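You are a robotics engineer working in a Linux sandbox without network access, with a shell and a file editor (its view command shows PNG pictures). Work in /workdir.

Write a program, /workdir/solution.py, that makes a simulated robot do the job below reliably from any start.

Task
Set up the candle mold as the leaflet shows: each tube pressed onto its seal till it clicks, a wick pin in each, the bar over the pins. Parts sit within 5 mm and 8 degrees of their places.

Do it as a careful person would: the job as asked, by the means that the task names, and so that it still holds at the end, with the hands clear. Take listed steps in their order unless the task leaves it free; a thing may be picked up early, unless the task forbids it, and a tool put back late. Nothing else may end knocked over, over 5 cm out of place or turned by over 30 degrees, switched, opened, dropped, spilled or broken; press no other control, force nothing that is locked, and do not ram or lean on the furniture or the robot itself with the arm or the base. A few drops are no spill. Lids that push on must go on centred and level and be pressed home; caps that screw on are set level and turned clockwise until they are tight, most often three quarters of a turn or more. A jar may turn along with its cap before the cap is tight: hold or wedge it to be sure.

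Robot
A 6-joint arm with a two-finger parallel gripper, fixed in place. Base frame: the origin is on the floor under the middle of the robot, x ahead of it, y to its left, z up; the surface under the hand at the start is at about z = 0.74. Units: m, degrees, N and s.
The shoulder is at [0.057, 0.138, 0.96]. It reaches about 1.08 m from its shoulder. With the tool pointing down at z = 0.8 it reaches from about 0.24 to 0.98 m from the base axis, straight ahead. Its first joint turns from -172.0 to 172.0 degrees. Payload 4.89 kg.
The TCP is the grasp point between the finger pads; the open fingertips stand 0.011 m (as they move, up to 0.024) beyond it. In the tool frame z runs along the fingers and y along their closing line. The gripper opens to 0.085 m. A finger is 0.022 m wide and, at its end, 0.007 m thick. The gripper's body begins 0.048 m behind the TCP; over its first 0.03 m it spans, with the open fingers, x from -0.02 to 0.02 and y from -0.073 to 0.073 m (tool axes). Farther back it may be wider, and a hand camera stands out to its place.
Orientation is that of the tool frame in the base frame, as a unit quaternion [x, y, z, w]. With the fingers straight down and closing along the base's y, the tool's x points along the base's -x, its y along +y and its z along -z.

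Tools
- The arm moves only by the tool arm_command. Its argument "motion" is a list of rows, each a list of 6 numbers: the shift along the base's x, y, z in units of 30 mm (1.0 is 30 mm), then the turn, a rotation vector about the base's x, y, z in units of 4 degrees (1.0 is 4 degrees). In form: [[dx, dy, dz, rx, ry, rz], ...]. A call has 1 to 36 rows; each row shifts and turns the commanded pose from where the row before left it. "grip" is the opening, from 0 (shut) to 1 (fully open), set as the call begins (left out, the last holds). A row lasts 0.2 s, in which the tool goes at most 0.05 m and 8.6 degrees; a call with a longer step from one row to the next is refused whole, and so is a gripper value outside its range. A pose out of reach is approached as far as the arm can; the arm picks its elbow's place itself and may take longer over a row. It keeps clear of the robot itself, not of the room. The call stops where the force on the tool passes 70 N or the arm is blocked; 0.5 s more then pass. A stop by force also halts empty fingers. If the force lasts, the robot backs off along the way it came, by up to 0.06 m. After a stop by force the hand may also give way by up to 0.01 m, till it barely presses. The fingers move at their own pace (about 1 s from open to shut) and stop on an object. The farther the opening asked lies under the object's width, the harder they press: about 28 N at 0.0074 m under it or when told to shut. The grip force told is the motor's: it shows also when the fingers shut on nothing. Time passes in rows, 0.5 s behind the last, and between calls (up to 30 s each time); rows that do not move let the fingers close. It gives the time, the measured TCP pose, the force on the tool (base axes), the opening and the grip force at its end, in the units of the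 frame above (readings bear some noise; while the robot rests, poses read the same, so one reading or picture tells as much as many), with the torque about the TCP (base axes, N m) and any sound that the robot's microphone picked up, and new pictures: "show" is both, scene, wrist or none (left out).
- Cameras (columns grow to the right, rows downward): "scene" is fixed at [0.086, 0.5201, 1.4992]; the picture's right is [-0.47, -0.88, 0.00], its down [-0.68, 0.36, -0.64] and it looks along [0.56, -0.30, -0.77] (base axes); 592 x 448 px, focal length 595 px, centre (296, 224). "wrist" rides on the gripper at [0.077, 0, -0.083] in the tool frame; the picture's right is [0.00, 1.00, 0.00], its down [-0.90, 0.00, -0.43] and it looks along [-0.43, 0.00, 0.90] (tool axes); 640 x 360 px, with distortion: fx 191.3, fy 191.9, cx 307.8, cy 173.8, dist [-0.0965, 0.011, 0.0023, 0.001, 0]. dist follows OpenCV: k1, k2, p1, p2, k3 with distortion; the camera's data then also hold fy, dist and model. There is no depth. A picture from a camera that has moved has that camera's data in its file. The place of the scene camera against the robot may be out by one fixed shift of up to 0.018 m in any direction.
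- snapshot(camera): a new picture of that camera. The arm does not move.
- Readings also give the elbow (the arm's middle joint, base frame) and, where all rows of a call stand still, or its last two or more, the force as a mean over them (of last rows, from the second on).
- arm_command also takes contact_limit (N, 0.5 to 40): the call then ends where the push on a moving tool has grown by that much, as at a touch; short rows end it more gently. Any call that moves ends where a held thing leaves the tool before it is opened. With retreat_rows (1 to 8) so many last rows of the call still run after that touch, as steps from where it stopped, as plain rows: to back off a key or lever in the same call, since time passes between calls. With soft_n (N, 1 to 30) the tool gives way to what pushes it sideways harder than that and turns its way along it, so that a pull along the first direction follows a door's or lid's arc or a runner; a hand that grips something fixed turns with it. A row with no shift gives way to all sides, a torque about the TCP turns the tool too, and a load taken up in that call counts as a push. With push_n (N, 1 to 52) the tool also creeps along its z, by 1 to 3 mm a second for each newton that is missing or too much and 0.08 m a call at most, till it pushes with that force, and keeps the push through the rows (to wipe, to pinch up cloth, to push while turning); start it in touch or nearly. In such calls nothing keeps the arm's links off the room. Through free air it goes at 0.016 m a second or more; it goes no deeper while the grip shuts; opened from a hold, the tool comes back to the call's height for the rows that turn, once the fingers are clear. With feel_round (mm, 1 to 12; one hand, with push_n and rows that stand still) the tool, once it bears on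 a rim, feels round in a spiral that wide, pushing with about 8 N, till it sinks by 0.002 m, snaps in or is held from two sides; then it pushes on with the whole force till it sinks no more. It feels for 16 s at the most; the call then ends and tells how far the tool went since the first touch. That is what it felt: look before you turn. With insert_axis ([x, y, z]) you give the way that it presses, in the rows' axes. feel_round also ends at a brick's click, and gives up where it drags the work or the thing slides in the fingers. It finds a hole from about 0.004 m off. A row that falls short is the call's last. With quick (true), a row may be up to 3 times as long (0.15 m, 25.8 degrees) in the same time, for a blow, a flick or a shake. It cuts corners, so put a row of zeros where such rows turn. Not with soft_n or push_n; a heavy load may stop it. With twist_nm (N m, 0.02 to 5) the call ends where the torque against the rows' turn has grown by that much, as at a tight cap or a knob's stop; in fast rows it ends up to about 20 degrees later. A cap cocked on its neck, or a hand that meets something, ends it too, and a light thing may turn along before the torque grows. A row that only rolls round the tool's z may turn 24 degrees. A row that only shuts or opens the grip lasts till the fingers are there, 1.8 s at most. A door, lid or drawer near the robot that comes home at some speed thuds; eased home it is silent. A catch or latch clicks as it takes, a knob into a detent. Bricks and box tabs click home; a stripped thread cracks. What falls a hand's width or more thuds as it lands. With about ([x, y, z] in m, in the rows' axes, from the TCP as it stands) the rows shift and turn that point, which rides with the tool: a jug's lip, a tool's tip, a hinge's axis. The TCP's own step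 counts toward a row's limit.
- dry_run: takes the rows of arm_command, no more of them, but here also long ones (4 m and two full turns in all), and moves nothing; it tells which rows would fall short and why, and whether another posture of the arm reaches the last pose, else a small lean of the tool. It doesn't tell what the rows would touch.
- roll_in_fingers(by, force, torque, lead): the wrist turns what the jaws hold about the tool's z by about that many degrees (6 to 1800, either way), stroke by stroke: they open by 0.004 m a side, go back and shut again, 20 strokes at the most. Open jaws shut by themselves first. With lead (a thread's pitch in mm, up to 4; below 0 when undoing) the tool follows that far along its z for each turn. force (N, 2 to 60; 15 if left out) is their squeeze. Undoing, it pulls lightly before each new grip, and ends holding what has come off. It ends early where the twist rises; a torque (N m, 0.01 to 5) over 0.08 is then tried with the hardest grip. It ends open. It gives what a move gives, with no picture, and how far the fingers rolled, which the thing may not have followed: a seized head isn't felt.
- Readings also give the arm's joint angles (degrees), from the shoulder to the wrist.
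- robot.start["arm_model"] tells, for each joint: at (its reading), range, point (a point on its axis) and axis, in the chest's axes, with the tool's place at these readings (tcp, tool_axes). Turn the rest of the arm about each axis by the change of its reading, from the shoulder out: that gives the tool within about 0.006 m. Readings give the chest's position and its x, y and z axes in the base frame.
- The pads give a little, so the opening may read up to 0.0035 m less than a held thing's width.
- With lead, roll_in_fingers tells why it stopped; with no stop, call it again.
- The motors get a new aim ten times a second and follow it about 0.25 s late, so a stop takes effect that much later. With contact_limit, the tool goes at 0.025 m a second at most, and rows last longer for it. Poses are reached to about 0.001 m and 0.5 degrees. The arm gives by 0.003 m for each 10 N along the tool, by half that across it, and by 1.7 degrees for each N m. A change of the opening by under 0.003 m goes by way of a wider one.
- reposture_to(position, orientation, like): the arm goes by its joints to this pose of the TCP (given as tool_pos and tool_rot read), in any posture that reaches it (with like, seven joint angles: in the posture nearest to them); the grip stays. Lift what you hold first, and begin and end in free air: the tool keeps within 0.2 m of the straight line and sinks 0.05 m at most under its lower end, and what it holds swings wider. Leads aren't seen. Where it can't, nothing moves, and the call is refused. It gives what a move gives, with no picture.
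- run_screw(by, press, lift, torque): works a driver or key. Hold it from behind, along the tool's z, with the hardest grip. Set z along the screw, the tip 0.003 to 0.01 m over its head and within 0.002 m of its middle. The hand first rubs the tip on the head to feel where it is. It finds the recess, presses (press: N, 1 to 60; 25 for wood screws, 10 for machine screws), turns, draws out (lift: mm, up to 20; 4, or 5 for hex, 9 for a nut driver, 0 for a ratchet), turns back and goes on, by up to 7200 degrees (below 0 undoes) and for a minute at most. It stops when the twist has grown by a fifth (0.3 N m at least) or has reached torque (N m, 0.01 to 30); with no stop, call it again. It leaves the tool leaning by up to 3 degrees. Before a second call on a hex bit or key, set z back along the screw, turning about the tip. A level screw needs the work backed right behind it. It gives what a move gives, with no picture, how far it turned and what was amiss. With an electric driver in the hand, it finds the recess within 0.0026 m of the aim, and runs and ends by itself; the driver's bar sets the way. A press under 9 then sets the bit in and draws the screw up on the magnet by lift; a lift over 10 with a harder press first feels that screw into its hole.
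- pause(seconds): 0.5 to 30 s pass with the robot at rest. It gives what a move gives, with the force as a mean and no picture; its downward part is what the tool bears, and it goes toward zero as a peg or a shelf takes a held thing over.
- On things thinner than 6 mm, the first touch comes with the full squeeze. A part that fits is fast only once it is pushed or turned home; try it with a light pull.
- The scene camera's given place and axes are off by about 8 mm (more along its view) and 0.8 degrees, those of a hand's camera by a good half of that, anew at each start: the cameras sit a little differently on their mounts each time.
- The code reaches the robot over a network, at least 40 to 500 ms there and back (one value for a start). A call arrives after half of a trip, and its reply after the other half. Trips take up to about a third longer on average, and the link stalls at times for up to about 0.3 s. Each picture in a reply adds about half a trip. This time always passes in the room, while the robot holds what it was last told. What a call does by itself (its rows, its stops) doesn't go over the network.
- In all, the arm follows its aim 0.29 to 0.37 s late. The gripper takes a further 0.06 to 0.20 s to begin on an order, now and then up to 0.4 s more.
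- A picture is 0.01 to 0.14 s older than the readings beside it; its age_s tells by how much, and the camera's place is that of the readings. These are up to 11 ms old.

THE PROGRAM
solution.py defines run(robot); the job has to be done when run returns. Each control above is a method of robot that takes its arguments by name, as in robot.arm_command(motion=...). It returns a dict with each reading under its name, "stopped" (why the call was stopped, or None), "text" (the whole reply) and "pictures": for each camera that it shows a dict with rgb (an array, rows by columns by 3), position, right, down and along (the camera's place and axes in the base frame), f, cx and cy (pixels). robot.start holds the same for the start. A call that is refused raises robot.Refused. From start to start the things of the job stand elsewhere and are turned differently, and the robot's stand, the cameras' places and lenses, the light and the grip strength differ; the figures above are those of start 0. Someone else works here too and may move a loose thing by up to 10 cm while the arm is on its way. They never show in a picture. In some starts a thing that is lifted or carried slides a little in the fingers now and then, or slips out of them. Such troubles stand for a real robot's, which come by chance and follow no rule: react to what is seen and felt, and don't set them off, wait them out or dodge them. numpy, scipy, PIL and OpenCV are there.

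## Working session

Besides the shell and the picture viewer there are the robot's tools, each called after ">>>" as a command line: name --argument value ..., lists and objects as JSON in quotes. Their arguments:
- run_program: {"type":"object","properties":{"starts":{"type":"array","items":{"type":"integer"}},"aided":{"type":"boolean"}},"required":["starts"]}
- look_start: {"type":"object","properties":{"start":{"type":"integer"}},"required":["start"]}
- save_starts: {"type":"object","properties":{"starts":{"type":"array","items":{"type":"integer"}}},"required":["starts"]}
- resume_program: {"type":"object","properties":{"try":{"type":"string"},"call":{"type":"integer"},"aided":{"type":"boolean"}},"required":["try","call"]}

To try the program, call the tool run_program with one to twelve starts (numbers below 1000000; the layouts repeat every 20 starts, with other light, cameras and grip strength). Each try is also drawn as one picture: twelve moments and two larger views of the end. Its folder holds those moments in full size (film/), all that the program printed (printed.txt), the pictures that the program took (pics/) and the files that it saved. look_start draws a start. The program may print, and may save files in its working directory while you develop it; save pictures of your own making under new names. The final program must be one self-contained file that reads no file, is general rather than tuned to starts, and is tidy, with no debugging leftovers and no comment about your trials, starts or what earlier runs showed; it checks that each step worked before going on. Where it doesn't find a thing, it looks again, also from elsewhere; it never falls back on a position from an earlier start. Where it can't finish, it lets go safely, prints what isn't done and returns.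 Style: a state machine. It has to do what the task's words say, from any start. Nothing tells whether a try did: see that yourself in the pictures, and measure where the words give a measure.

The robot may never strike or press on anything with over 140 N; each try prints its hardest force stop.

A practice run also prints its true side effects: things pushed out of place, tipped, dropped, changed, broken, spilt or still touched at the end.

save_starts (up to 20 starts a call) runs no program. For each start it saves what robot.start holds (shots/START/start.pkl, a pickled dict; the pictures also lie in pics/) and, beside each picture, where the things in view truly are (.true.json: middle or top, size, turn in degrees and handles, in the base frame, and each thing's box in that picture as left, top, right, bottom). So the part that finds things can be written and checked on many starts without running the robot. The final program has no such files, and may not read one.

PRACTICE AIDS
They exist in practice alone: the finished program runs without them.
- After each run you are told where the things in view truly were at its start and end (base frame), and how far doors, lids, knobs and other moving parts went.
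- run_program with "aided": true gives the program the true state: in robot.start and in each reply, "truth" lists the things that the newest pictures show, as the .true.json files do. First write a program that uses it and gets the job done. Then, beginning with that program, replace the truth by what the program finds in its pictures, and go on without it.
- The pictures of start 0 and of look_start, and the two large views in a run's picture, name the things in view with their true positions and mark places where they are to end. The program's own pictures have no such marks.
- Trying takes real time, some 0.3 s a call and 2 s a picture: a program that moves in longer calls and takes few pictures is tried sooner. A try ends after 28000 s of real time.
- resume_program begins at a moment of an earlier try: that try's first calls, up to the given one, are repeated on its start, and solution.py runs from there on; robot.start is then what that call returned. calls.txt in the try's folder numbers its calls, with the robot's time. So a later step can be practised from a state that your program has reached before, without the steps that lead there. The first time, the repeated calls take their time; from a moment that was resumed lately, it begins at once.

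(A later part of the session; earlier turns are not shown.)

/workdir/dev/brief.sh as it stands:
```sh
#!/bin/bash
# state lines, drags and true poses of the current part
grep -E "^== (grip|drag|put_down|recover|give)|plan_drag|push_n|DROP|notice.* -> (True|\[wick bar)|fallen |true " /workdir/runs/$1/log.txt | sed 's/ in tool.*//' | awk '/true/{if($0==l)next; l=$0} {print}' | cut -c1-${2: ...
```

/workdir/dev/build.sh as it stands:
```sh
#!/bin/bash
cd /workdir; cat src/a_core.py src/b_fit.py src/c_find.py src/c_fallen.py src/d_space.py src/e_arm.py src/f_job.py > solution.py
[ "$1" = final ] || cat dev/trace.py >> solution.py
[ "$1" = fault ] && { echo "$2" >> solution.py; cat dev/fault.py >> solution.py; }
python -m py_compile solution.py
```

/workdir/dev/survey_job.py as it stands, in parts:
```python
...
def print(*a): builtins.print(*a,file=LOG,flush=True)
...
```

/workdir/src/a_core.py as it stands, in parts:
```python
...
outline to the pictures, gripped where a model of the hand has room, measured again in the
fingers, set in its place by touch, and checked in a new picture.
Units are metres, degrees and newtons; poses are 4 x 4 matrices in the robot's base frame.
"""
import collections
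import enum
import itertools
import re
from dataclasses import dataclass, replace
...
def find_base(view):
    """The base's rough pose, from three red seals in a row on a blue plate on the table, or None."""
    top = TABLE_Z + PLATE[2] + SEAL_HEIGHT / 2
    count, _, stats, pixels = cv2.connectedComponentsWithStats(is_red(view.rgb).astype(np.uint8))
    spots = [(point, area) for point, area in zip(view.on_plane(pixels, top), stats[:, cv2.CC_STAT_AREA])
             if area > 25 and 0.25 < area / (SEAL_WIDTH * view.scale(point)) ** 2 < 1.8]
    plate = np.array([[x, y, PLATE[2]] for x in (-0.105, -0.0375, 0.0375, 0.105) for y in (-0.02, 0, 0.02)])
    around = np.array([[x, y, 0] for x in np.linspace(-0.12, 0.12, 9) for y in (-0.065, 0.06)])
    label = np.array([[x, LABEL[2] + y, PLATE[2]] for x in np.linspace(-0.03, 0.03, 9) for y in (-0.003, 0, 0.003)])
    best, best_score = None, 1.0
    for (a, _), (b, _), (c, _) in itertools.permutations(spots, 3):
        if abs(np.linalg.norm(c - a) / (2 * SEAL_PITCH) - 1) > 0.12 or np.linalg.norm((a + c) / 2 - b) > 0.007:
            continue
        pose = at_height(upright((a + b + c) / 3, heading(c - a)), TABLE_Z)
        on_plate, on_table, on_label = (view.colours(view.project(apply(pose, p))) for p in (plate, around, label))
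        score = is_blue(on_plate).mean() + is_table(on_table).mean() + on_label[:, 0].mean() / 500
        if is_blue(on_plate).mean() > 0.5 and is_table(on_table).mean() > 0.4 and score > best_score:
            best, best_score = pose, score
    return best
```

>>> run_program --starts '[82,83,84,85,86,87,88,89,111,112,114,119]'

```text
start 82: the program ran to its end; ended at 409 s after 224 calls; force stops 0; side effects: none; picture: runs/037_start82/film.png
truly, at the start (base frame, m): wick pin middle [0.581, 0.587, 0.792], turned 169.0 degrees; wick pin middle [0.765, 0.389, 0.792], turned -22.0 degrees; wick pin middle [0.73, 0.436, 0.792], turned -33.0 degrees; wick bar middle [0.725, 0.227, 0.747], turned 162.0 degrees; round mold tube middle [0.475, 0.276, 0.777], turned 157.0 degrees; square mold tube middle [0.555, 0.193, 0.777], turned -137.0 degrees; six-sided mold tube middle [0.371, 0.489, 0.777], turned 32.0 degrees; corrugated card middle [0.22, 0.685, 0.756], turned -45.0 degrees; daisy blotter middle [0.284, 0.748, 0.755], turned -45.0 degrees; sheet rest middle [0.284, 0.748, 0.747], turned -45.0 degrees; corrugated card middle [0.348, 0.812, 0.756], turned -45.0 degrees
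truly, at the end (base frame, m): wick pin middle [0.573, 0.458, 0.812], turned 154.0 degrees; wick pin middle [0.625, 0.406, 0.812], turned -25.0 degrees; wick pin middle [0.679, 0.354, 0.812], turned -34.0 degrees; wick bar middle [0.626, 0.406, 0.834], turned 135.0 degrees; round mold tube middle [0.573, 0.46, 0.79], turned 172.0 degrees; square mold tube middle [0.626, 0.407, 0.79], turned -135.0 degrees; six-sided mold tube middle [0.679, 0.354, 0.79], turned 14.0 degrees; candle mold leaflet middle [0.812, 0.589, 0.873], turned -43.0 degrees

start 83: the program ran to its end; ended at 488 s after 223 calls; force stops 0; side effects: none; picture: runs/037_start83/film.png
truly, at the start (base frame, m): wick pin middle [0.52, 0.731, 0.792], turned 59.0 degrees; wick pin middle [0.392, 0.56, 0.792], turned 104.0 degrees; wick pin middle [0.454, 0.652, 0.792], turned -158.0 degrees; wick bar middle [0.322, 0.46, 0.747], turned -88.0 degrees; round mold tube middle [0.033, 0.741, 0.777], turned -16.0 degrees; square mold tube middle [0.295, 0.779, 0.777], turned -4.0 degrees; six-sided mold tube middle [0.064, 0.644, 0.777], turned -172.0 degrees; corrugated card middle [-0.228, 0.59, 0.756], turned 0.0 degrees; daisy blotter middle [-0.228, 0.68, 0.755], turned 0.0 degrees; sheet rest middle [-0.228, 0.68, 0.747], turned 0.0 degrees; corrugated card middle [-0.228, 0.77, 0.756], turned 0.0 degrees; wing nut middle [-0.415, 0.575, 0.749], turned 20.0 degrees; press bottom board middle [-0.46, 0.68, 0.772], turned 0.0 degrees
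truly, at the end (base frame, m): wick pin middle [0.255, 0.68, 0.812], turned 67.0 degrees; wick pin middle [0.331, 0.68, 0.812], turned 104.0 degrees; wick pin middle [0.181, 0.68, 0.812], turned -145.0 degrees; wick bar middle [0.255, 0.681, 0.834], turned 0.0 degrees; round mold tube middle [0.18, 0.68, 0.79], turned -31.0 degrees; square mold tube middle [0.255, 0.68, 0.79], turned 0.0 degrees; six-sided mold tube middle [0.33, 0.68, 0.79], turned 180.0 degrees; candle mold leaflet middle [0.288, 0.933, 0.873], turned 5.0 degrees

start 84: the program ran to its end; ended at 781 s after 355 calls; force stops 0; side effects: none; picture: runs/037_start84/film.png
truly, at the start (base frame, m): wick pin middle [0.57, 0.219, 0.792], turned -171.0 degrees; wick pin middle [0.958, 0.107, 0.792], turned 3.0 degrees; wick pin middle [0.953, 0.235, 0.792], turned 117.0 degrees; wick bar middle [0.811, 0.443, 0.747], turned -30.0 degrees; round mold tube middle [0.603, 0.598, 0.777], turned -52.0 degrees; square mold tube middle [0.691, 0.579, 0.777], turned -128.0 degrees; six-sided mold tube middle [0.599, 0.351, 0.777], turned -91.0 degrees; corrugated card middle [0.362, 0.614, 0.756], turned -45.0 degrees; wing nut middle [0.219, 0.735, 0.749], turned -25.0 degrees; daisy blotter middle [0.426, 0.677, 0.755], turned -45.0 degrees; sheet rest middle [0.426, 0.677, 0.747], turned -45.0 degrees; press bottom board middle [0.262, 0.841, 0.772], turned -45.0 degrees
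truly, at the end (base frame, m): wick pin middle [0.715, 0.389, 0.812], turned -144.0 degrees; wick pin middle [0.767, 0.335, 0.812], turned 19.0 degrees; wick pin middle [0.819, 0.282, 0.812], turned 123.0 degrees; wick bar middle [0.767, 0.335, 0.834], turned -45.0 degrees; round mold tube middle [0.714, 0.389, 0.79], turned -67.0 degrees; square mold tube middle [0.767, 0.336, 0.79], turned -135.0 degrees; six-sided mold tube middle [0.82, 0.283, 0.79], turned -106.0 degrees; candle mold leaflet middle [0.954, 0.523, 0.873], turned -45.0 degrees

start 85: the program ran to its end; ended at 523 s after 268 calls; force stops 0; side effects: none; picture: runs/037_start85/film.png
truly, at the start (base frame, m): wick pin middle [0.513, 0.151, 0.792], turned 90.0 degrees; wick pin middle [0.631, 0.048, 0.792], turned -134.0 degrees; wick pin middle [0.77, 0.341, 0.792], turned 172.0 degrees; wick bar middle [0.438, 0.28, 0.747], turned 106.0 degrees; round mold tube middle [0.326, 0.458, 0.777], turned 142.0 degrees; square mold tube middle [0.585, 0.207, 0.777], turned -131.0 degrees; six-sided mold tube middle [0.584, 0.5, 0.777], turned -6.0 degrees; corrugated card middle [0.221, 0.614, 0.756], turned -45.0 degrees; daisy blotter middle [0.284, 0.677, 0.755], turned -45.0 degrees; sheet rest middle [0.284, 0.677, 0.747], turned -45.0 degrees; corrugated card middle [0.348, 0.741, 0.756], turned -45.0 degrees; wing nut middle [0.078, 0.735, 0.749], turned -25.0 degrees
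truly, at the end (base frame, m): wick pin middle [0.679, 0.282, 0.812], turned 99.0 degrees; wick pin middle [0.625, 0.334, 0.812], turned -102.0 degrees; wick pin middle [0.574, 0.388, 0.812], turned -176.0 degrees; wick bar middle [0.625, 0.335, 0.834], turned 135.0 degrees; round mold tube middle [0.573, 0.389, 0.79], turned 170.0 degrees; square mold tube middle [0.626, 0.336, 0.79], turned -135.0 degrees; six-sided mold tube middle [0.679, 0.283, 0.79], turned 14.0 degrees; candle mold leaflet middle [0.811, 0.536, 0.873], turned -45.0 degrees

start 86: the program ran to its end; ended at 452 s after 229 calls; force stops 0; side effects: none; picture: runs/037_start86/film.png
truly, at the start (base frame, m): wick pin middle [0.84, 0.125, 0.792], turned -114.0 degrees; wick pin middle [0.791, 0.297, 0.792], turned 13.0 degrees; wick pin middle [0.635, 0.478, 0.792], turned -71.0 degrees; wick bar middle [0.512, 0.185, 0.747], turned 153.0 degrees; round mold tube middle [0.404, 0.305, 0.777], turned 100.0 degrees; square mold tube middle [0.73, 0.386, 0.777], turned 67.0 degrees; six-sided mold tube middle [0.476, 0.486, 0.777], turned 168.0 degrees
truly, at the end (base frame, m): wick pin middle [0.679, 0.283, 0.812], turned -101.0 degrees; wick pin middle [0.626, 0.335, 0.812], turned 19.0 degrees; wick pin middle [0.573, 0.389, 0.812], turned -70.0 degrees; wick bar middle [0.626, 0.336, 0.834], turned 135.0 degrees; round mold tube middle [0.573, 0.389, 0.79], turned 100.0 degrees; square mold tube middle [0.626, 0.336, 0.79], turned 45.0 degrees; six-sided mold tube middle [0.679, 0.283, 0.79], turned 134.0 degrees; candle mold leaflet middle [0.855, 0.476, 0.873], turned -47.0 degrees

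start 87: the program ran to its end; ended at 555 s after 249 calls; force stops 0; side effects: none; picture: runs/037_start87/film.png
truly, at the start (base frame, m): wick pin middle [0.662, 0.191, 0.792], turned 49.0 degrees; wick pin middle [0.837, 0.087, 0.792], turned -146.0 degrees; wick pin middle [0.652, 0.111, 0.792], turned 32.0 degrees; wick bar middle [0.735, 0.352, 0.747], turned -36.0 degrees; round mold tube middle [0.569, 0.2, 0.777], turned -40.0 degrees; square mold tube middle [0.596, 0.547, 0.777], turned -27.0 degrees; six-sided mold tube middle [0.496, 0.477, 0.777], turned -160.0 degrees; corrugated card middle [0.327, 0.508, 0.756], turned -45.0 degrees; daisy blotter middle [0.39, 0.571, 0.755], turned -45.0 degrees; sheet rest middle [0.39, 0.571, 0.747], turned -45.0 degrees; corrugated card middle [0.454, 0.635, 0.756], turned -45.0 degrees; wing nut middle [0.184, 0.629, 0.749], turned -25.0 degrees; press bottom board middle [0.226, 0.735, 0.772], turned -45.0 degrees
truly, at the end (base frame, m): wick pin middle [0.68, 0.283, 0.812], turned 66.0 degrees; wick pin middle [0.732, 0.229, 0.812], turned -134.0 degrees; wick pin middle [0.785, 0.177, 0.812], turned 37.0 degrees; wick bar middle [0.732, 0.231, 0.834], turned -45.0 degrees; round mold tube middle [0.679, 0.283, 0.79], turned -40.0 degrees; square mold tube middle [0.732, 0.23, 0.79], turned 45.0 degrees; six-sided mold tube middle [0.785, 0.177, 0.79], turned -165.0 degrees; candle mold leaflet middle [0.866, 0.446, 0.873], turned -42.0 degrees

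start 88: the program ran to its end; ended at 409 s after 224 calls; force stops 0; side effects: none; picture: runs/037_start88/film.png
truly, at the start (base frame, m): wick pin middle [0.912, 0.234, 0.792], turned -47.0 degrees; wick pin middle [0.804, 0.021, 0.792], turned 126.0 degrees; wick pin middle [0.735, 0.195, 0.792], turned -76.0 degrees; wick bar middle [0.58, 0.273, 0.747], turned 145.0 degrees; round mold tube middle [0.549, 0.497, 0.777], turned 158.0 degrees; square mold tube middle [0.637, 0.455, 0.777], turned -148.0 degrees; six-sided mold tube middle [0.792, 0.357, 0.777], turned -96.0 degrees
truly, at the end (base frame, m): wick pin middle [0.785, 0.248, 0.812], turned -40.0 degrees; wick pin middle [0.732, 0.299, 0.812], turned 141.0 degrees; wick pin middle [0.679, 0.353, 0.812], turned -63.0 degrees; wick bar middle [0.733, 0.3, 0.834], turned 135.0 degrees; round mold tube middle [0.679, 0.354, 0.79], turned 143.0 degrees; square mold tube middle [0.732, 0.301, 0.79], turned -135.0 degrees; six-sided mold tube middle [0.785, 0.247, 0.79], turned -165.0 degrees; candle mold leaflet middle [0.892, 0.505, 0.873], turned -48.0 degrees

start 89: the program ran to its end; ended at 521 s after 247 calls; force stops 0; side effects: none; picture: runs/037_start89/film.png
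truly, at the start (base frame, m): wick pin middle [0.996, 0.186, 0.792], turned 137.0 degrees; wick pin middle [0.858, 0.097, 0.792], turned -63.0 degrees; wick pin middle [0.759, 0.311, 0.792], turned 65.0 degrees; wick bar middle [0.592, 0.216, 0.747], turned -44.0 degrees; round mold tube middle [0.522, 0.154, 0.777], turned -142.0 degrees; square mold tube middle [0.684, 0.018, 0.777], turned 136.0 degrees; six-sided mold tube middle [0.671, 0.421, 0.777], turned -132.0 degrees
truly, at the end (base frame, m): wick pin middle [0.748, 0.212, 0.812], turned 138.0 degrees; wick pin middle [0.697, 0.265, 0.812], turned -53.0 degrees; wick pin middle [0.644, 0.317, 0.812], turned 67.0 degrees; wick bar middle [0.696, 0.265, 0.834], turned -45.0 degrees; round mold tube middle [0.643, 0.318, 0.79], turned -127.0 degrees; square mold tube middle [0.696, 0.265, 0.79], turned 135.0 degrees; six-sided mold tube middle [0.749, 0.212, 0.79], turned -166.0 degrees; candle mold leaflet middle [0.881, 0.456, 0.873], turned -46.0 degrees

start 111: the program ran to its end; ended at 435 s after 242 calls; force stops 0; side effects: none; picture: runs/037_start111/film.png
truly, at the start (base frame, m): wick pin middle [0.784, 0.062, 0.792], turned -64.0 degrees; wick pin middle [0.746, 0.338, 0.792], turned -60.0 degrees; wick pin middle [0.653, 0.2, 0.792], turned 125.0 degrees; wick bar middle [0.377, 0.369, 0.747], turned -28.0 degrees; round mold tube middle [0.553, 0.522, 0.777], turned -55.0 degrees; square mold tube middle [0.465, 0.57, 0.777], turned 38.0 degrees; six-sided mold tube middle [0.674, 0.41, 0.777], turned 45.0 degrees
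truly, at the end (base frame, m): wick pin middle [0.626, 0.337, 0.812], turned -25.0 degrees; wick pin middle [0.678, 0.282, 0.812], turned -64.0 degrees; wick pin middle [0.572, 0.389, 0.812], turned 142.0 degrees; wick bar middle [0.625, 0.335, 0.834], turned -45.0 degrees; round mold tube middle [0.573, 0.389, 0.79], turned -72.0 degrees; square mold tube middle [0.626, 0.336, 0.79], turned 45.0 degrees; six-sided mold tube middle [0.679, 0.283, 0.79], turned 15.0 degrees; candle mold leaflet middle [0.803, 0.543, 0.873], turned -46.0 degrees

start 112: the program ran to its end; ended at 400 s after 227 calls; force stops 0; side effects: none; picture: runs/037_start112/film.png
truly, at the start (base frame, m): wick pin middle [0.884, 0.286, 0.792], turned 9.0 degrees; wick pin middle [0.764, 0.413, 0.792], turned 36.0 degrees; wick pin middle [0.708, 0.088, 0.792], turned 173.0 degrees; wick bar middle [0.607, 0.238, 0.747], turned -39.0 degrees; round mold tube middle [0.549, 0.567, 0.777], turned 163.0 degrees; square mold tube middle [0.438, 0.483, 0.777], turned 115.0 degrees; six-sided mold tube middle [0.72, 0.488, 0.777], turned -122.0 degrees; candle mold leaflet middle [0.812, 0.593, 0.873], turned -45.0 degrees
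truly, at the end (base frame, m): wick pin middle [0.574, 0.459, 0.812], turned 24.0 degrees; wick pin middle [0.68, 0.354, 0.812], turned 32.0 degrees; wick pin middle [0.627, 0.407, 0.812], turned -157.0 degrees; wick bar middle [0.626, 0.408, 0.834], turned -45.0 degrees; round mold tube middle [0.573, 0.46, 0.79], turned 148.0 degrees; square mold tube middle [0.626, 0.407, 0.79], turned 135.0 degrees; six-sided mold tube middle [0.679, 0.354, 0.79], turned -105.0 degrees; candle mold leaflet middle [0.812, 0.593, 0.873], turned -45.0 degrees

start 114: the program ran to its end; ended at 489 s after 233 calls; force stops 0; side effects: none; picture: runs/037_start114/film.png
truly, at the start (base frame, m): wick pin middle [0.893, 0.197, 0.792], turned -141.0 degrees; wick pin middle [0.862, 0.137, 0.792], turned -10.0 degrees; wick pin middle [0.748, 0.169, 0.792], turned 44.0 degrees; wick bar middle [0.601, 0.149, 0.747], turned 112.0 degrees; round mold tube middle [0.607, 0.492, 0.777], turned -43.0 degrees; square mold tube middle [0.574, 0.411, 0.777], turned 128.0 degrees; six-sided mold tube middle [0.51, 0.567, 0.777], turned -99.0 degrees
truly, at the end (base frame, m): wick pin middle [0.678, 0.354, 0.812], turned -122.0 degrees; wick pin middle [0.785, 0.248, 0.812], turned 6.0 degrees; wick pin middle [0.732, 0.301, 0.812], turned 63.0 degrees; wick bar middle [0.732, 0.302, 0.834], turned 135.0 degrees; round mold tube middle [0.679, 0.354, 0.79], turned -62.0 degrees; square mold tube middle [0.732, 0.301, 0.79], turned 135.0 degrees; six-sided mold tube middle [0.785, 0.247, 0.79], turned -45.0 degrees; candle mold leaflet middle [0.894, 0.494, 0.873], turned -49.0 degrees

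start 119: the program ran to its end; ended at 415 s after 231 calls; force stops 0; side effects: none; picture: runs/037_start119/film.png
truly, at the start (base frame, m): wick pin middle [0.606, 0.237, 0.792], turned -40.0 degrees; wick pin middle [0.769, 0.292, 0.792], turned 50.0 degrees; wick pin middle [0.841, 0.184, 0.792], turned -20.0 degrees; wick bar middle [0.441, 0.25, 0.747], turned 175.0 degrees; round mold tube middle [0.386, 0.66, 0.777], turned 90.0 degrees; square mold tube middle [0.455, 0.494, 0.777], turned -138.0 degrees; six-sided mold tube middle [0.535, 0.656, 0.777], turned 13.0 degrees; corrugated card middle [0.185, 0.649, 0.756], turned -45.0 degrees; daisy blotter middle [0.249, 0.713, 0.755], turned -45.0 degrees; sheet rest middle [0.249, 0.713, 0.747], turned -45.0 degrees; corrugated card middle [0.313, 0.776, 0.756], turned -45.0 degrees
truly, at the end (base frame, m): wick pin middle [0.643, 0.318, 0.812], turned -39.0 degrees; wick pin middle [0.59, 0.372, 0.812], turned 66.0 degrees; wick pin middle [0.538, 0.424, 0.812], turned 9.0 degrees; wick bar middle [0.591, 0.371, 0.834], turned 135.0 degrees; round mold tube middle [0.537, 0.424, 0.79], turned 60.0 degrees; square mold tube middle [0.59, 0.371, 0.79], turned -135.0 degrees; six-sided mold tube middle [0.643, 0.318, 0.79], turned -46.0 degrees; candle mold leaflet middle [0.776, 0.493, 0.873], turned -43.0 degrees
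```

```bash
cd /workdir; python dev/flow.py 037
```

```text
037_111  | 73 round | 115 six-sided | 161 square | 207 pin>round | 264 pin>square | 320 pin>six-sided | 376 bar END3
037_112  | 64 round | 105 six-sided | 149 square | 191 pin>round | 240 pin>square | 295 pin>six-sided | 342 bar END3
037_114  | 71 square | 129 round REC s | 167 six-sided | 219 round | 268 pin>round | 323 pin>square | 377 pin>six-sided | 426 bar END3
037_119  | 68 round | 110 square | 157 six-sided | 205 pin>round | 255 pin>square | 300 pin>six-sided | 357 bar END3
037_82  | 68 round | 112 six-sided | 158 square | 204 pin>round | 254 pin>square | 302 pin>six-sided | 353 bar END3
037_83  | 73 round | 118 six-sided | 166 square | 215 pin>round | 269 pin>square slid9 | 326 pin>six-sided SLIP REC s | 373 pin>six-sided | 425 bar END3
037_84  | 68 six-sided | 114 round | 160 square SLIP REC s s F DRA REC s s F | 451 REST squa s | 508 square | 553 pin>round | 611 pin>square | 670 pin>six-sided | 724 bar END3
037_85  | 71 round SLIP REC s | 121 square | 171 six-sided REC s | 203 round | 251 six-sided | 295 pin>round | 353 pin>square | 404 pin>six-sided | 459 bar END3
037_86  | 71 round | 115 six-sided | 167 square | 222 pin>round | 271 pin>square | 334 pin>six-sided | 392 bar END3
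037_87  | 74 round | 118 six-sided REC s | 156 square | 209 six-sided | 261 pin>round | 328 pin>square SLIP REC s | 377 pin>square | 435 pin>six-sided slid4 | 492 bar END3
037_88  | 68 round | 119 six-sided | 164 square | 204 pin>round | 257 pin>square | 306 pin>six-sided | 355 bar END3
037_89  | 73 round | 122 six-sided slid5 | 175 square | 226 pin>round | 287 pin>square SLIP REC s | 336 pin>square | 395 pin>six-sided | 452 bar END3 notin
```

View /workdir/runs/037_start84/film.png

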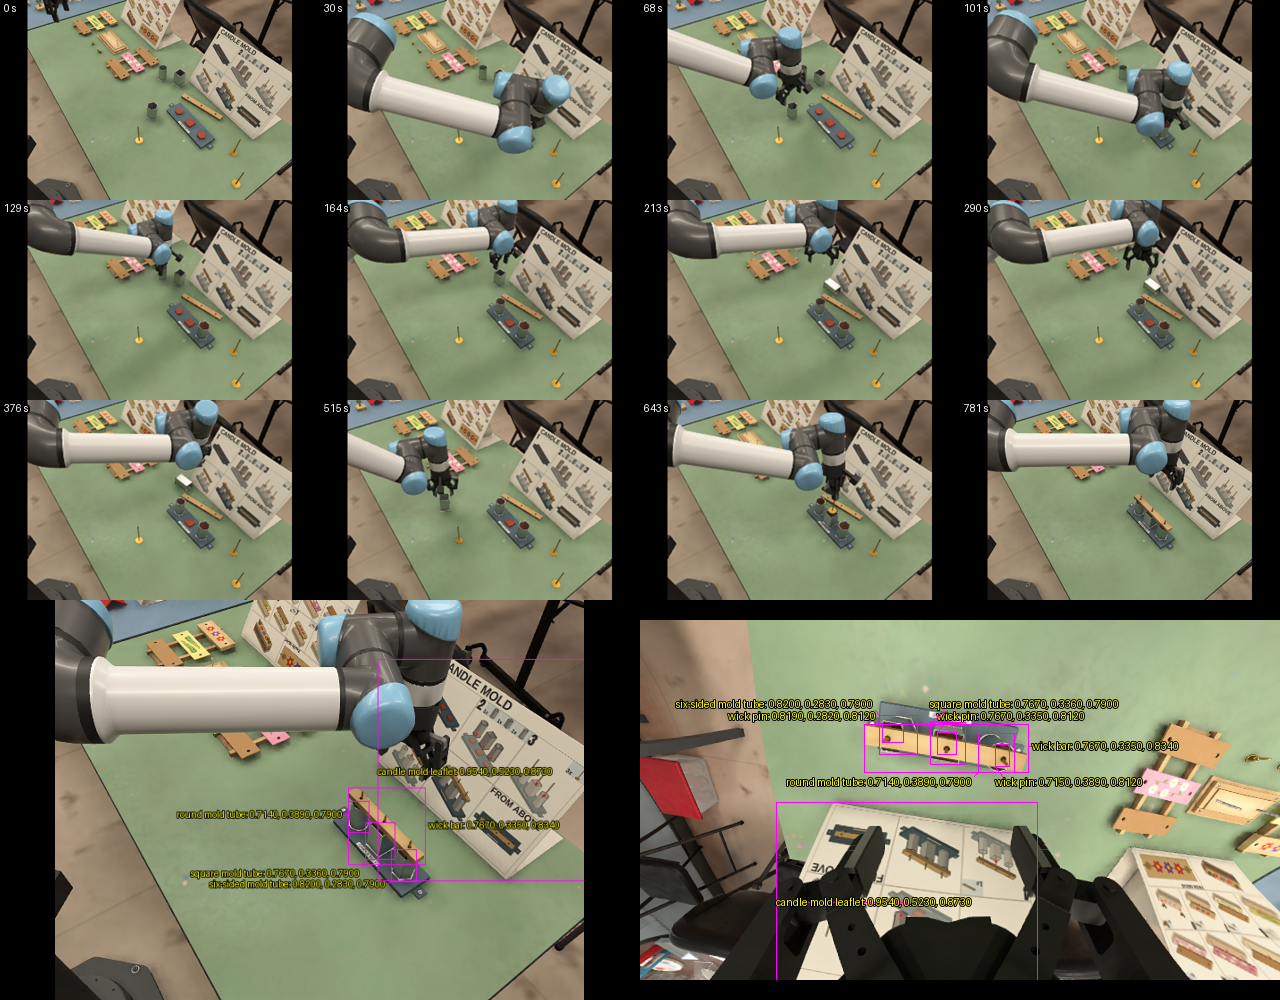

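```bash
cd /workdir && dev/brief.sh 037_start84 150 | sed -n '/square tube on its/,/pin in the round/p' | head -40; for f in runs/03[47]_*/log.txt; do grep -h "stopped in row" $f | grep -v "as much as was asked" | cut -c1-200; done | head; cat runs/03[47]_*/printed.txt | head
```

```text
== grip t=160.7 cpu=24 the square tube on its seal 
== recover t=184.5 cpu=24 the square tube on its seal 
   notice -> [wick bar [809.9 443.1 738.8] y-29.6 t0.0, wick pin [569.2 218.2 738.8] y-45.0 t0.0]
   fallen [727.  570.8 760.7] y51.3 t91.3 seen [96. 98.] found [78. 91.] [65. 88.]
   fallen [927.2 408.  791.7] y45.7 t88.3 seen [47.  0.] found [44.  0.] [35.  0.]
   fallen [726.7 570.9 761.5] y51.4 t92.2 seen [ 98. 100.] found [ 84. 100.] [73. 97.]
   notice_fallen -> True
   plan_drag -> [[756.  547.5 804.3] y-30.0 t180.0, [-46.6  19.3   0. ]]
== drag t=300.3 cpu=59 the square tube on its seal 
   plan_drag -> [[756.  547.5 804.3] y-30.0 t180.0, [-46.6  19.3   0. ]]
     #132 36 {'push_n': 5} [709.6 565.9 805.5] err [-0.2 -1.   0. ] F [2.7, -0.7, 5.1] g 0.0  
== recover t=326.2 cpu=60 the square tube on its seal 
   notice -> [wick bar [809.7 442.8 738.8] y-29.8 t0.0, wick pin [957.9 107.3 738.8] y-45.0 t0.0, wick pin [952.6 235.1 738.8] y-45.0 t0.0, wick pin [
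   notice -> [wick bar [809.8 443.  738.8] y-29.6 t0.0, wick pin [957.5 107.9 738.8] y-45.0 t0.0, wick pin [952.3 235.3 738.8] y-45.0 t0.0, wick pin [
   fallen [682.3 590.3 761.2] y154.5 t92.1 seen [ 95. 100.] found [ 87. 100.] [72. 94.]
   fallen [682.6 590.2 761.2] y52.1 t91.6 seen [ 97. 100.] found [ 84. 100.] [70. 95.]
   notice_fallen -> True
== grip t=451.0 cpu=94 the square tube on the table 
== put_down t=467.0 cpu=94 the square tube on the table 
   notice -> [wick bar [809.7 442.9 738.8] y-29.7 t0.0, wick pin [957.7 107.5 738.8] y-45.0 t0.0, wick pin [952.5 235.1 738.8] y-45.0 t0.0, wick pin [
== grip t=508.0 cpu=102 the square tube on its seal 
== grip t=553.6 cpu=105 a wick pin in the round tube 
     #119 29 {} [882.9 286.  966.9] err [ 311.6 -173.8    1.6] F [-0.3, -0.7, -0.2] g 0.0  stopped in row 9: the held thing left the tool; the commanded pose is now the measured one
     #92 31 {} [ 887.6 -277.7  923.1] err [233.5 172.1  68.4] F [-1.1, 0.9, -0.1] g 0.0001  stopped in row 8: the held thing left the tool; the commanded pose is now the measured one
     #145 25 {} [ 517.6 -590.1  973.5] err [-189.9 -193.6   15.9] F [-0.1, -0.5, -0.1] g 0.0  stopped in row 11: the held thing left the tool; the commanded pose is now the measured one
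     #88 29 {} [175.8 635.1 929. ] err [-80.5 -45.1  74.7] F [0.6, 0.1, -0.7] g 0.0002 thud stopped in row 19: the held thing left the tool; the commanded pose is now the measured one
     #237 24 {} [176.4 471.8 914.4] err [ -79.3 -208.6   -5.1] F [-0.2, 0.0, -0.4] g 0.0003  stopped in row 9: the held thing left the tool; the commanded pose is now the measured one
     #159 19 {} [390.6 559.8 965.4] err [  60.2 -120.3    9.1] F [-0.3, 0.2, -0.2] g 0.0  stopped in row 9: the held thing left the tool; the commanded pose is now the measured one
     #91 27 {} [689.7 580.3 925. ] err [-76.6 244.4  70.5] F [0.1, -0.4, 0.7] g 0.0001  stopped in row 8: the held thing left the tool; the commanded pose is now the measured one
     #32 22 {} [468.2 419.  868.5] err [-103.9   29.5   14.7] F [0.5, -0.4, 0.0] g 0.0  stopped in row 15: the held thing left the tool; the commanded pose is now the measured one
     #151 19 {} [732.  229.9 968. ] err [-0.3 -0.4 13.4] F [-0.3, 0.8, 0.5] g 0.0 thud stopped in row 18: the held thing left the tool; the commanded pose is now the measured one
     #144 23 {} [859.2  95.4 952. ] err [ 163.1 -169.6   -3.6] F [-0.7, 0.1, -0.3] g 0.0  stopped in row 8: the held thing left the tool; the commanded pose is now the measured one
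```

```bash
cd /workdir && dev/build.sh final && python - <<'EOF'
import ast,re,collections
s=open('solution.py').read(); t=ast.parse(s)
names=collections.Counter(re.findall(r'[A-Za-z_]\w*',s))
defs=set()
for n in ast.walk(t):
    if isinstance(n,(ast.FunctionDef,ast.ClassDef)): defs.add(n.name)
    if isinstance(n,ast.Name) and isinstance(n.ctx,ast.Store): defs.add(n.id)
    if isinstance(n,ast.Attribute) and isinstance(n.ctx,ast.Store): defs.add(n.attr)
    if isinstance(n,ast.alias): defs.add(n.asname or n.name)
print('once:',[d for d in defs if names[d]<2])
for f in ast.walk(t):
    if isinstance(f,ast.FunctionDef):
        st={n.id for n in ast.walk(f) if isinstance(n,ast.Name) and isinstance(n.ctx,ast.Store)}|{a.arg for a in f.args.args}
        ld={n.id for n in ast.walk(f) if isinstance(n,ast.Name) and isinstance(n.ctx,ast.Load)}
        u=st-ld-{'_','self'}
        if u: print(f.name,u)
print([ (i+1,l) for i,l in enumerate(s.splitlines()) if len(l)>120 or l!=l.rstrip()])
print(len(s.splitlines()))
EOF
grep -n -i -E "open\(|pickle|truth|debug|DBG|log\(|trial|start [0-9]|print\(|TODO" solution.py; grep -n "#" solution.py | cut -c1-140; tail -5 solution.py
```

```text
once: ['press', 'search', 'release', 'inspect', 'recover', 'give_up', 'seat', 'choose', 'carry', 'calibrate', 'put_down', 'approach', 'drag']
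find_base {'count'}
pin_outline {'eye'}
pin_top_outline {'eye'}
bar_outline {'eye'}
leaflet_outline {'eye'}
likely_places {'score'}
[]
1695
1119:                print(f"The robot refused a call: {refusal}")
1678:            print("Not done: a tube has popped off its seal and was not heard to click again.")
1682:        print(f"Stopped: {reason}.")
1687:        print("Not done:", "; ".join(step.words for step in self.steps if not step.done) or "the whole job")
19:# The kit. A part's frame lies in the middle of its underside, with z up.
41:# ---------------------------------------------------------------- poses
124:# ---------------------------------------------------------------- the hand and the arm
198:# ---------------------------------------------------------------- pictures
297:# ---------------------------------------------------------------- outlines and their fit
505:# ---------------------------------------------------------------- the parts
636:# ---------------------------------------------------------------- parts that have fallen
789:# ---------------------------------------------------------------- room for the hand
918:# ---------------------------------------------------------------- the robot
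1002:# ---------------------------------------------------------------- the job
1122:    # ------------------------------------------------------------ moving and looking
1196:    # ------------------------------------------------------------ what is where
1307:    # ------------------------------------------------------------ planning
1388:    # ------------------------------------------------------------ the part in the hand
1456:    # ------------------------------------------------------------ states
        return State.END


def run(robot):
    Job(robot).run()
```

```bash
cd /workdir && python - <<'EOF'
def sub(p,a,b):
    s=open(p).read(); assert s.count(a)==1,(p,a,s.count(a)); open(p,'w').write(s.replace(a,b))
sub('src/a_core.py',"    count, _, stats, pixels = cv2","    _, _, stats, pixels = cv2")
sub('src/a_core.py','''fingers, set in its place by touch, and checked in a new picture.
''','''fingers, set in its place by touch, and checked in a new picture.

The states (see Job): FIND_BASE, CALIBRATE; for each part CHOOSE, APPROACH, GRIP, CARRY, SEAT,
RELEASE; then INSPECT. SEARCH, RECOVER, PUT_DOWN, DRAG and PRESS deal with a part that was moved,
slipped, fell over or came off its seal. GIVE_UP lets go and tells what is not done.

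''')
EOF
dev/build.sh final && head -16 solution.py && cp solution.py dev/final_candidate.py && md5sum solution.py
```

```text
"""Sets up the candle mold: a tube on each seal, a wick pin in each tube, the bar over the pins.

The hand camera is first calibrated on the mold's base. Each part is then found by fitting its
outline to the pictures, gripped where a model of the hand has room, measured again in the
fingers, set in its place by touch, and checked in a new picture.

The states (see Job): FIND_BASE, CALIBRATE; for each part CHOOSE, APPROACH, GRIP, CARRY, SEAT,
RELEASE; then INSPECT. SEARCH, RECOVER, PUT_DOWN, DRAG and PRESS deal with a part that was moved,
slipped, fell over or came off its seal. GIVE_UP lets go and tells what is not done.

Units are metres, degrees and newtons; poses are 4 x 4 matrices in the robot's base frame.
"""
import collections
import enum
import itertools
import re
c037676cc6dea4a0d82814948e62b7f4  solution.py
```

>>> run_program --starts '[1203,2304,3405,4507,5609,6710,7812,8913,9015,10116,11217,12318]'

```text
start 1203: the program ran to its end; ended at 415 s after 239 calls; force stops 0; side effects: none; picture: runs/038_start1203/film.png
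truly, at the start (base frame, m): wick pin middle [0.52, 0.731, 0.792], turned 59.0 degrees; wick pin middle [0.392, 0.56, 0.792], turned 104.0 degrees; wick pin middle [0.454, 0.652, 0.792], turned -158.0 degrees; wick bar middle [0.322, 0.46, 0.747], turned -88.0 degrees; round mold tube middle [0.033, 0.741, 0.777], turned -16.0 degrees; square mold tube middle [0.295, 0.779, 0.777], turned -4.0 degrees; six-sided mold tube middle [0.064, 0.644, 0.777], turned -172.0 degrees; daisy blotter middle [-0.228, 0.68, 0.755], turned 0.0 degrees; corrugated card middle [-0.228, 0.59, 0.756], turned 0.0 degrees; sheet rest middle [-0.228, 0.68, 0.747], turned 0.0 degrees; corrugated card middle [-0.228, 0.77, 0.756], turned 0.0 degrees; candle mold leaflet middle [0.288, 0.933, 0.873], turned 5.0 degrees
truly, at the end (base frame, m): wick pin middle [0.255, 0.68, 0.812], turned 72.0 degrees; wick pin middle [0.33, 0.68, 0.812], turned 113.0 degrees; wick pin middle [0.18, 0.681, 0.812], turned -146.0 degrees; wick bar middle [0.254, 0.681, 0.834], turned 0.0 degrees; round mold tube middle [0.18, 0.68, 0.79], turned -30.0 degrees; square mold tube middle [0.255, 0.68, 0.79], turned -1.0 degrees; six-sided mold tube middle [0.33, 0.68, 0.79], turned 179.0 degrees; candle mold leaflet middle [0.288, 0.933, 0.873], turned 5.0 degrees

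start 2304: the program ran to its end; ended at 523 s after 237 calls; force stops 0; side effects: none; picture: runs/038_start2304/film.png
truly, at the start (base frame, m): wick pin middle [0.57, 0.219, 0.792], turned -171.0 degrees; wick pin middle [0.958, 0.107, 0.792], turned 3.0 degrees; wick pin middle [0.953, 0.235, 0.792], turned 117.0 degrees; wick bar middle [0.81, 0.443, 0.747], turned -30.0 degrees; round mold tube middle [0.603, 0.598, 0.777], turned -52.0 degrees; square mold tube middle [0.691, 0.579, 0.777], turned -128.0 degrees; six-sided mold tube middle [0.599, 0.351, 0.777], turned -91.0 degrees
truly, at the end (base frame, m): wick pin middle [0.715, 0.389, 0.812], turned -146.0 degrees; wick pin middle [0.767, 0.336, 0.812], turned 19.0 degrees; wick pin middle [0.82, 0.283, 0.812], turned 121.0 degrees; wick bar middle [0.767, 0.336, 0.834], turned -45.0 degrees; round mold tube middle [0.714, 0.389, 0.79], turned -67.0 degrees; square mold tube middle [0.767, 0.336, 0.79], turned -135.0 degrees; six-sided mold tube middle [0.82, 0.283, 0.79], turned -106.0 degrees; candle mold leaflet middle [0.954, 0.523, 0.873], turned -45.0 degrees

start 3405: the program ran to its end; ended at 408 s after 233 calls; force stops 0; side effects: none; picture: runs/038_start3405/film.png
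truly, at the start (base frame, m): wick pin middle [0.513, 0.151, 0.792], turned 90.0 degrees; wick pin middle [0.631, 0.049, 0.792], turned -134.0 degrees; wick pin middle [0.77, 0.341, 0.792], turned 172.0 degrees; wick bar middle [0.438, 0.281, 0.747], turned 106.0 degrees; round mold tube middle [0.326, 0.458, 0.777], turned 142.0 degrees; square mold tube middle [0.585, 0.207, 0.777], turned -131.0 degrees; six-sided mold tube middle [0.584, 0.5, 0.777], turned -5.0 degrees
truly, at the end (base frame, m): wick pin middle [0.68, 0.283, 0.812], turned 105.0 degrees; wick pin middle [0.626, 0.336, 0.812], turned -102.0 degrees; wick pin middle [0.574, 0.389, 0.812], turned -177.0 degrees; wick bar middle [0.626, 0.337, 0.834], turned 135.0 degrees; round mold tube middle [0.573, 0.389, 0.79], turned 105.0 degrees; square mold tube middle [0.626, 0.336, 0.79], turned -136.0 degrees; six-sided mold tube middle [0.679, 0.283, 0.79], turned -46.0 degrees; candle mold leaflet middle [0.811, 0.536, 0.873], turned -45.0 degrees

start 4507: the program ran to its end; ended at 412 s after 219 calls; force stops 0; side effects: none; picture: runs/038_start4507/film.png
truly, at the start (base frame, m): wick pin middle [0.662, 0.191, 0.792], turned 49.0 degrees; wick pin middle [0.837, 0.087, 0.792], turned -146.0 degrees; wick pin middle [0.652, 0.111, 0.792], turned 32.0 degrees; wick bar middle [0.735, 0.352, 0.747], turned -36.0 degrees; round mold tube middle [0.569, 0.2, 0.777], turned -40.0 degrees; square mold tube middle [0.596, 0.547, 0.777], turned -27.0 degrees; six-sided mold tube middle [0.496, 0.477, 0.777], turned -160.0 degrees
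truly, at the end (base frame, m): wick pin middle [0.68, 0.283, 0.812], turned 66.0 degrees; wick pin middle [0.784, 0.177, 0.812], turned -149.0 degrees; wick pin middle [0.732, 0.23, 0.812], turned 42.0 degrees; wick bar middle [0.731, 0.23, 0.834], turned -45.0 degrees; round mold tube middle [0.679, 0.283, 0.79], turned -40.0 degrees; square mold tube middle [0.732, 0.23, 0.79], turned -45.0 degrees; six-sided mold tube middle [0.785, 0.177, 0.79], turned -165.0 degrees; candle mold leaflet middle [0.866, 0.446, 0.873], turned -42.0 degrees

start 5609: the program ran to its end; ended at 899 s after 400 calls; force stops 0; side effects: none; picture: runs/038_start5609/film.png
truly, at the start (base frame, m): wick pin middle [0.996, 0.186, 0.792], turned 137.0 degrees; wick pin middle [0.858, 0.097, 0.792], turned -63.0 degrees; wick pin middle [0.759, 0.31, 0.792], turned 65.0 degrees; wick bar middle [0.592, 0.216, 0.747], turned -44.0 degrees; round mold tube middle [0.522, 0.153, 0.777], turned -142.0 degrees; square mold tube middle [0.684, 0.018, 0.777], turned 136.0 degrees; six-sided mold tube middle [0.671, 0.421, 0.777], turned -132.0 degrees
truly, at the end (base frame, m): wick pin middle [0.751, 0.212, 0.812], turned 138.0 degrees; wick pin middle [0.697, 0.265, 0.812], turned -50.0 degrees; wick pin middle [0.643, 0.319, 0.812], turned 65.0 degrees; wick bar middle [0.696, 0.264, 0.834], turned -45.0 degrees; round mold tube middle [0.643, 0.318, 0.79], turned -132.0 degrees; square mold tube middle [0.697, 0.265, 0.79], turned 135.0 degrees; six-sided mold tube middle [0.75, 0.212, 0.79], turned 14.0 degrees; candle mold leaflet middle [0.881, 0.456, 0.873], turned -46.0 degrees

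start 6710: the program ran to its end; ended at 494 s after 276 calls; force stops 0; side effects: none; picture: runs/038_start6710/film.png
truly, at the start (base frame, m): wick pin middle [0.553, 0.25, 0.792], turned 2.0 degrees; wick pin middle [0.554, 0.158, 0.792], turned 110.0 degrees; wick pin middle [0.839, -0.033, 0.792], turned -121.0 degrees; wick bar middle [0.743, 0.207, 0.747], turned -1.0 degrees; round mold tube middle [0.713, 0.002, 0.777], turned -117.0 degrees; square mold tube middle [0.653, -0.132, 0.777], turned -18.0 degrees; six-sided mold tube middle [0.557, -0.215, 0.777], turned -24.0 degrees; corrugated card middle [0.53, -0.428, 0.756], turned 90.0 degrees; daisy blotter middle [0.62, -0.428, 0.755], turned 90.0 degrees; sheet rest middle [0.62, -0.428, 0.747], turned 90.0 degrees; corrugated card middle [0.71, -0.428, 0.756], turned 90.0 degrees; candle mold leaflet middle [0.378, 0.036, 0.873], turned 89.0 degrees
truly, at the end (base frame, m): wick pin middle [0.62, -0.02, 0.812], turned -23.0 degrees; wick pin middle [0.62, 0.13, 0.812], turned 115.0 degrees; wick pin middle [0.619, 0.054, 0.812], turned -121.0 degrees; wick bar middle [0.62, 0.054, 0.834], turned -90.0 degrees; round mold tube middle [0.62, -0.02, 0.79], turned -118.0 degrees; square mold tube middle [0.62, 0.055, 0.79], turned -1.0 degrees; six-sided mold tube middle [0.62, 0.13, 0.79], turned 29.0 degrees; candle mold leaflet middle [0.378, 0.036, 0.873], turned 89.0 degrees

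start 7812: the program ran to its end; ended at 434 s after 225 calls; force stops 0; side effects: none; picture: runs/038_start7812/film.png
truly, at the start (base frame, m): wick pin middle [0.884, 0.286, 0.792], turned 9.0 degrees; wick pin middle [0.764, 0.413, 0.792], turned 36.0 degrees; wick pin middle [0.708, 0.088, 0.792], turned 173.0 degrees; wick bar middle [0.607, 0.238, 0.747], turned -39.0 degrees; round mold tube middle [0.548, 0.567, 0.777], turned 163.0 degrees; square mold tube middle [0.438, 0.484, 0.777], turned 115.0 degrees; six-sided mold tube middle [0.72, 0.488, 0.777], turned -122.0 degrees
truly, at the end (base frame, m): wick pin middle [0.572, 0.459, 0.812], turned 24.0 degrees; wick pin middle [0.678, 0.354, 0.812], turned 32.0 degrees; wick pin middle [0.626, 0.407, 0.812], turned -157.0 degrees; wick bar middle [0.625, 0.407, 0.834], turned -45.0 degrees; round mold tube middle [0.573, 0.46, 0.79], turned 148.0 degrees; square mold tube middle [0.626, 0.407, 0.79], turned 134.0 degrees; six-sided mold tube middle [0.679, 0.354, 0.79], turned -106.0 degrees; candle mold leaflet middle [0.812, 0.593, 0.873], turned -45.0 degrees

start 8913: the program ran to its end; ended at 632 s after 311 calls; force stops 0; side effects: none; picture: runs/038_start8913/film.png
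truly, at the start (base frame, m): wick pin middle [0.504, -0.316, 0.792], turned 162.0 degrees; wick pin middle [0.553, -0.771, 0.792], turned -126.0 degrees; wick pin middle [0.499, -0.609, 0.792], turned 25.0 degrees; wick bar middle [0.68, -0.559, 0.747], turned -123.0 degrees; round mold tube middle [0.803, -0.261, 0.777], turned -123.0 degrees; square mold tube middle [0.888, -0.276, 0.777], turned -51.0 degrees; six-sided mold tube middle [0.737, -0.216, 0.777], turned 10.0 degrees
truly, at the end (base frame, m): wick pin middle [0.654, -0.45, 0.812], turned 177.0 degrees; wick pin middle [0.6, -0.502, 0.812], turned -98.0 degrees; wick pin middle [0.707, -0.397, 0.812], turned 53.0 degrees; wick bar middle [0.655, -0.449, 0.834], turned -135.0 degrees; round mold tube middle [0.707, -0.396, 0.79], turned -139.0 degrees; square mold tube middle [0.654, -0.449, 0.79], turned -45.0 degrees; six-sided mold tube middle [0.601, -0.502, 0.79], turned -15.0 degrees; candle mold leaflet middle [0.863, -0.6, 0.873], turned -133.0 degrees

start 9015: the program ran to its end; ended at 464 s after 228 calls; force stops 0; side effects: none; picture: runs/038_start9015/film.png
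truly, at the start (base frame, m): wick pin middle [0.811, 0.195, 0.792], turned 141.0 degrees; wick pin middle [0.793, 0.299, 0.792], turned 45.0 degrees; wick pin middle [0.871, 0.097, 0.792], turned 158.0 degrees; wick bar middle [0.741, 0.083, 0.747], turned 135.0 degrees; round mold tube middle [0.541, 0.232, 0.777], turned -165.0 degrees; square mold tube middle [0.531, 0.428, 0.777], turned -65.0 degrees; six-sided mold tube middle [0.628, 0.183, 0.777], turned 136.0 degrees
truly, at the end (base frame, m): wick pin middle [0.608, 0.354, 0.812], turned 158.0 degrees; wick pin middle [0.714, 0.248, 0.812], turned 45.0 degrees; wick pin middle [0.66, 0.301, 0.812], turned 171.0 degrees; wick bar middle [0.66, 0.3, 0.834], turned 135.0 degrees; round mold tube middle [0.608, 0.354, 0.79], turned -121.0 degrees; square mold tube middle [0.661, 0.301, 0.79], turned -135.0 degrees; six-sided mold tube middle [0.714, 0.248, 0.79], turned -165.0 degrees; candle mold leaflet middle [0.837, 0.5, 0.873], turned -43.0 degrees

start 10116: the program ran to its end; ended at 458 s after 251 calls; force stops 0; side effects: none; picture: runs/038_start10116/film.png
truly, at the start (base frame, m): wick pin middle [0.301, 0.571, 0.792], turned -1.0 degrees; wick pin middle [0.377, 0.543, 0.792], turned 160.0 degrees; wick pin middle [0.516, 0.699, 0.792], turned -44.0 degrees; wick bar middle [0.175, 0.471, 0.747], turned 37.0 degrees; round mold tube middle [0.208, 0.799, 0.777], turned 150.0 degrees; square mold tube middle [-0.024, 0.525, 0.777], turned -119.0 degrees; six-sided mold tube middle [0.034, 0.752, 0.777], turned 43.0 degrees
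truly, at the end (base frame, m): wick pin middle [0.255, 0.681, 0.812], turned 19.0 degrees; wick pin middle [0.33, 0.681, 0.812], turned 173.0 degrees; wick pin middle [0.18, 0.681, 0.812], turned -25.0 degrees; wick bar middle [0.255, 0.681, 0.834], turned 0.0 degrees; round mold tube middle [0.18, 0.68, 0.79], turned 150.0 degrees; square mold tube middle [0.255, 0.68, 0.79], turned 180.0 degrees; six-sided mold tube middle [0.33, 0.68, 0.79], turned 0.0 degrees; candle mold leaflet middle [0.241, 0.944, 0.873], turned 0.0 degrees

start 11217: the program ran to its end; ended at 492 s after 235 calls; force stops 0; side effects: none; picture: runs/038_start11217/film.png
truly, at the start (base frame, m): wick pin middle [0.373, 0.763, 0.792], turned 5.0 degrees; wick pin middle [0.742, 0.67, 0.792], turned -70.0 degrees; wick pin middle [0.675, 0.61, 0.792], turned 31.0 degrees; wick bar middle [0.51, 0.448, 0.747], turned 71.0 degrees; round mold tube middle [0.333, 0.697, 0.777], turned 61.0 degrees; square mold tube middle [0.404, 0.611, 0.777], turned -61.0 degrees; six-sided mold tube middle [0.315, 0.57, 0.777], turned -102.0 degrees
truly, at the end (base frame, m): wick pin middle [0.481, 0.68, 0.812], turned -12.0 degrees; wick pin middle [0.63, 0.68, 0.812], turned -70.0 degrees; wick pin middle [0.556, 0.68, 0.812], turned 46.0 degrees; wick bar middle [0.555, 0.681, 0.834], turned 0.0 degrees; round mold tube middle [0.48, 0.68, 0.79], turned 46.0 degrees; square mold tube middle [0.555, 0.68, 0.79], turned -90.0 degrees; six-sided mold tube middle [0.63, 0.68, 0.79], turned -121.0 degrees; candle mold leaflet middle [0.55, 0.93, 0.873], turned 4.0 degrees

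start 12318: the program ran to its end; ended at 445 s after 221 calls; force stops 0; side effects: none; picture: runs/038_start12318/film.png
truly, at the start (base frame, m): wick pin middle [0.784, 0.235, 0.792], turned 94.0 degrees; wick pin middle [0.794, 0.314, 0.792], turned -126.0 degrees; wick pin middle [0.746, 0.37, 0.792], turned -93.0 degrees; wick bar middle [0.574, 0.192, 0.747], turned 129.0 degrees; round mold tube middle [0.483, 0.581, 0.777], turned 30.0 degrees; square mold tube middle [0.394, 0.329, 0.777], turned -89.0 degrees; six-sided mold tube middle [0.434, 0.495, 0.777], turned 87.0 degrees
truly, at the end (base frame, m): wick pin middle [0.626, 0.336, 0.812], turned 112.0 degrees; wick pin middle [0.679, 0.284, 0.812], turned -117.0 degrees; wick pin middle [0.574, 0.39, 0.812], turned -99.0 degrees; wick bar middle [0.626, 0.336, 0.834], turned 135.0 degrees; round mold tube middle [0.573, 0.389, 0.79], turned 15.0 degrees; square mold tube middle [0.626, 0.336, 0.79], turned -135.0 degrees; six-sided mold tube middle [0.679, 0.283, 0.79], turned 75.0 degrees; candle mold leaflet middle [0.833, 0.514, 0.873], turned -44.0 degrees
```

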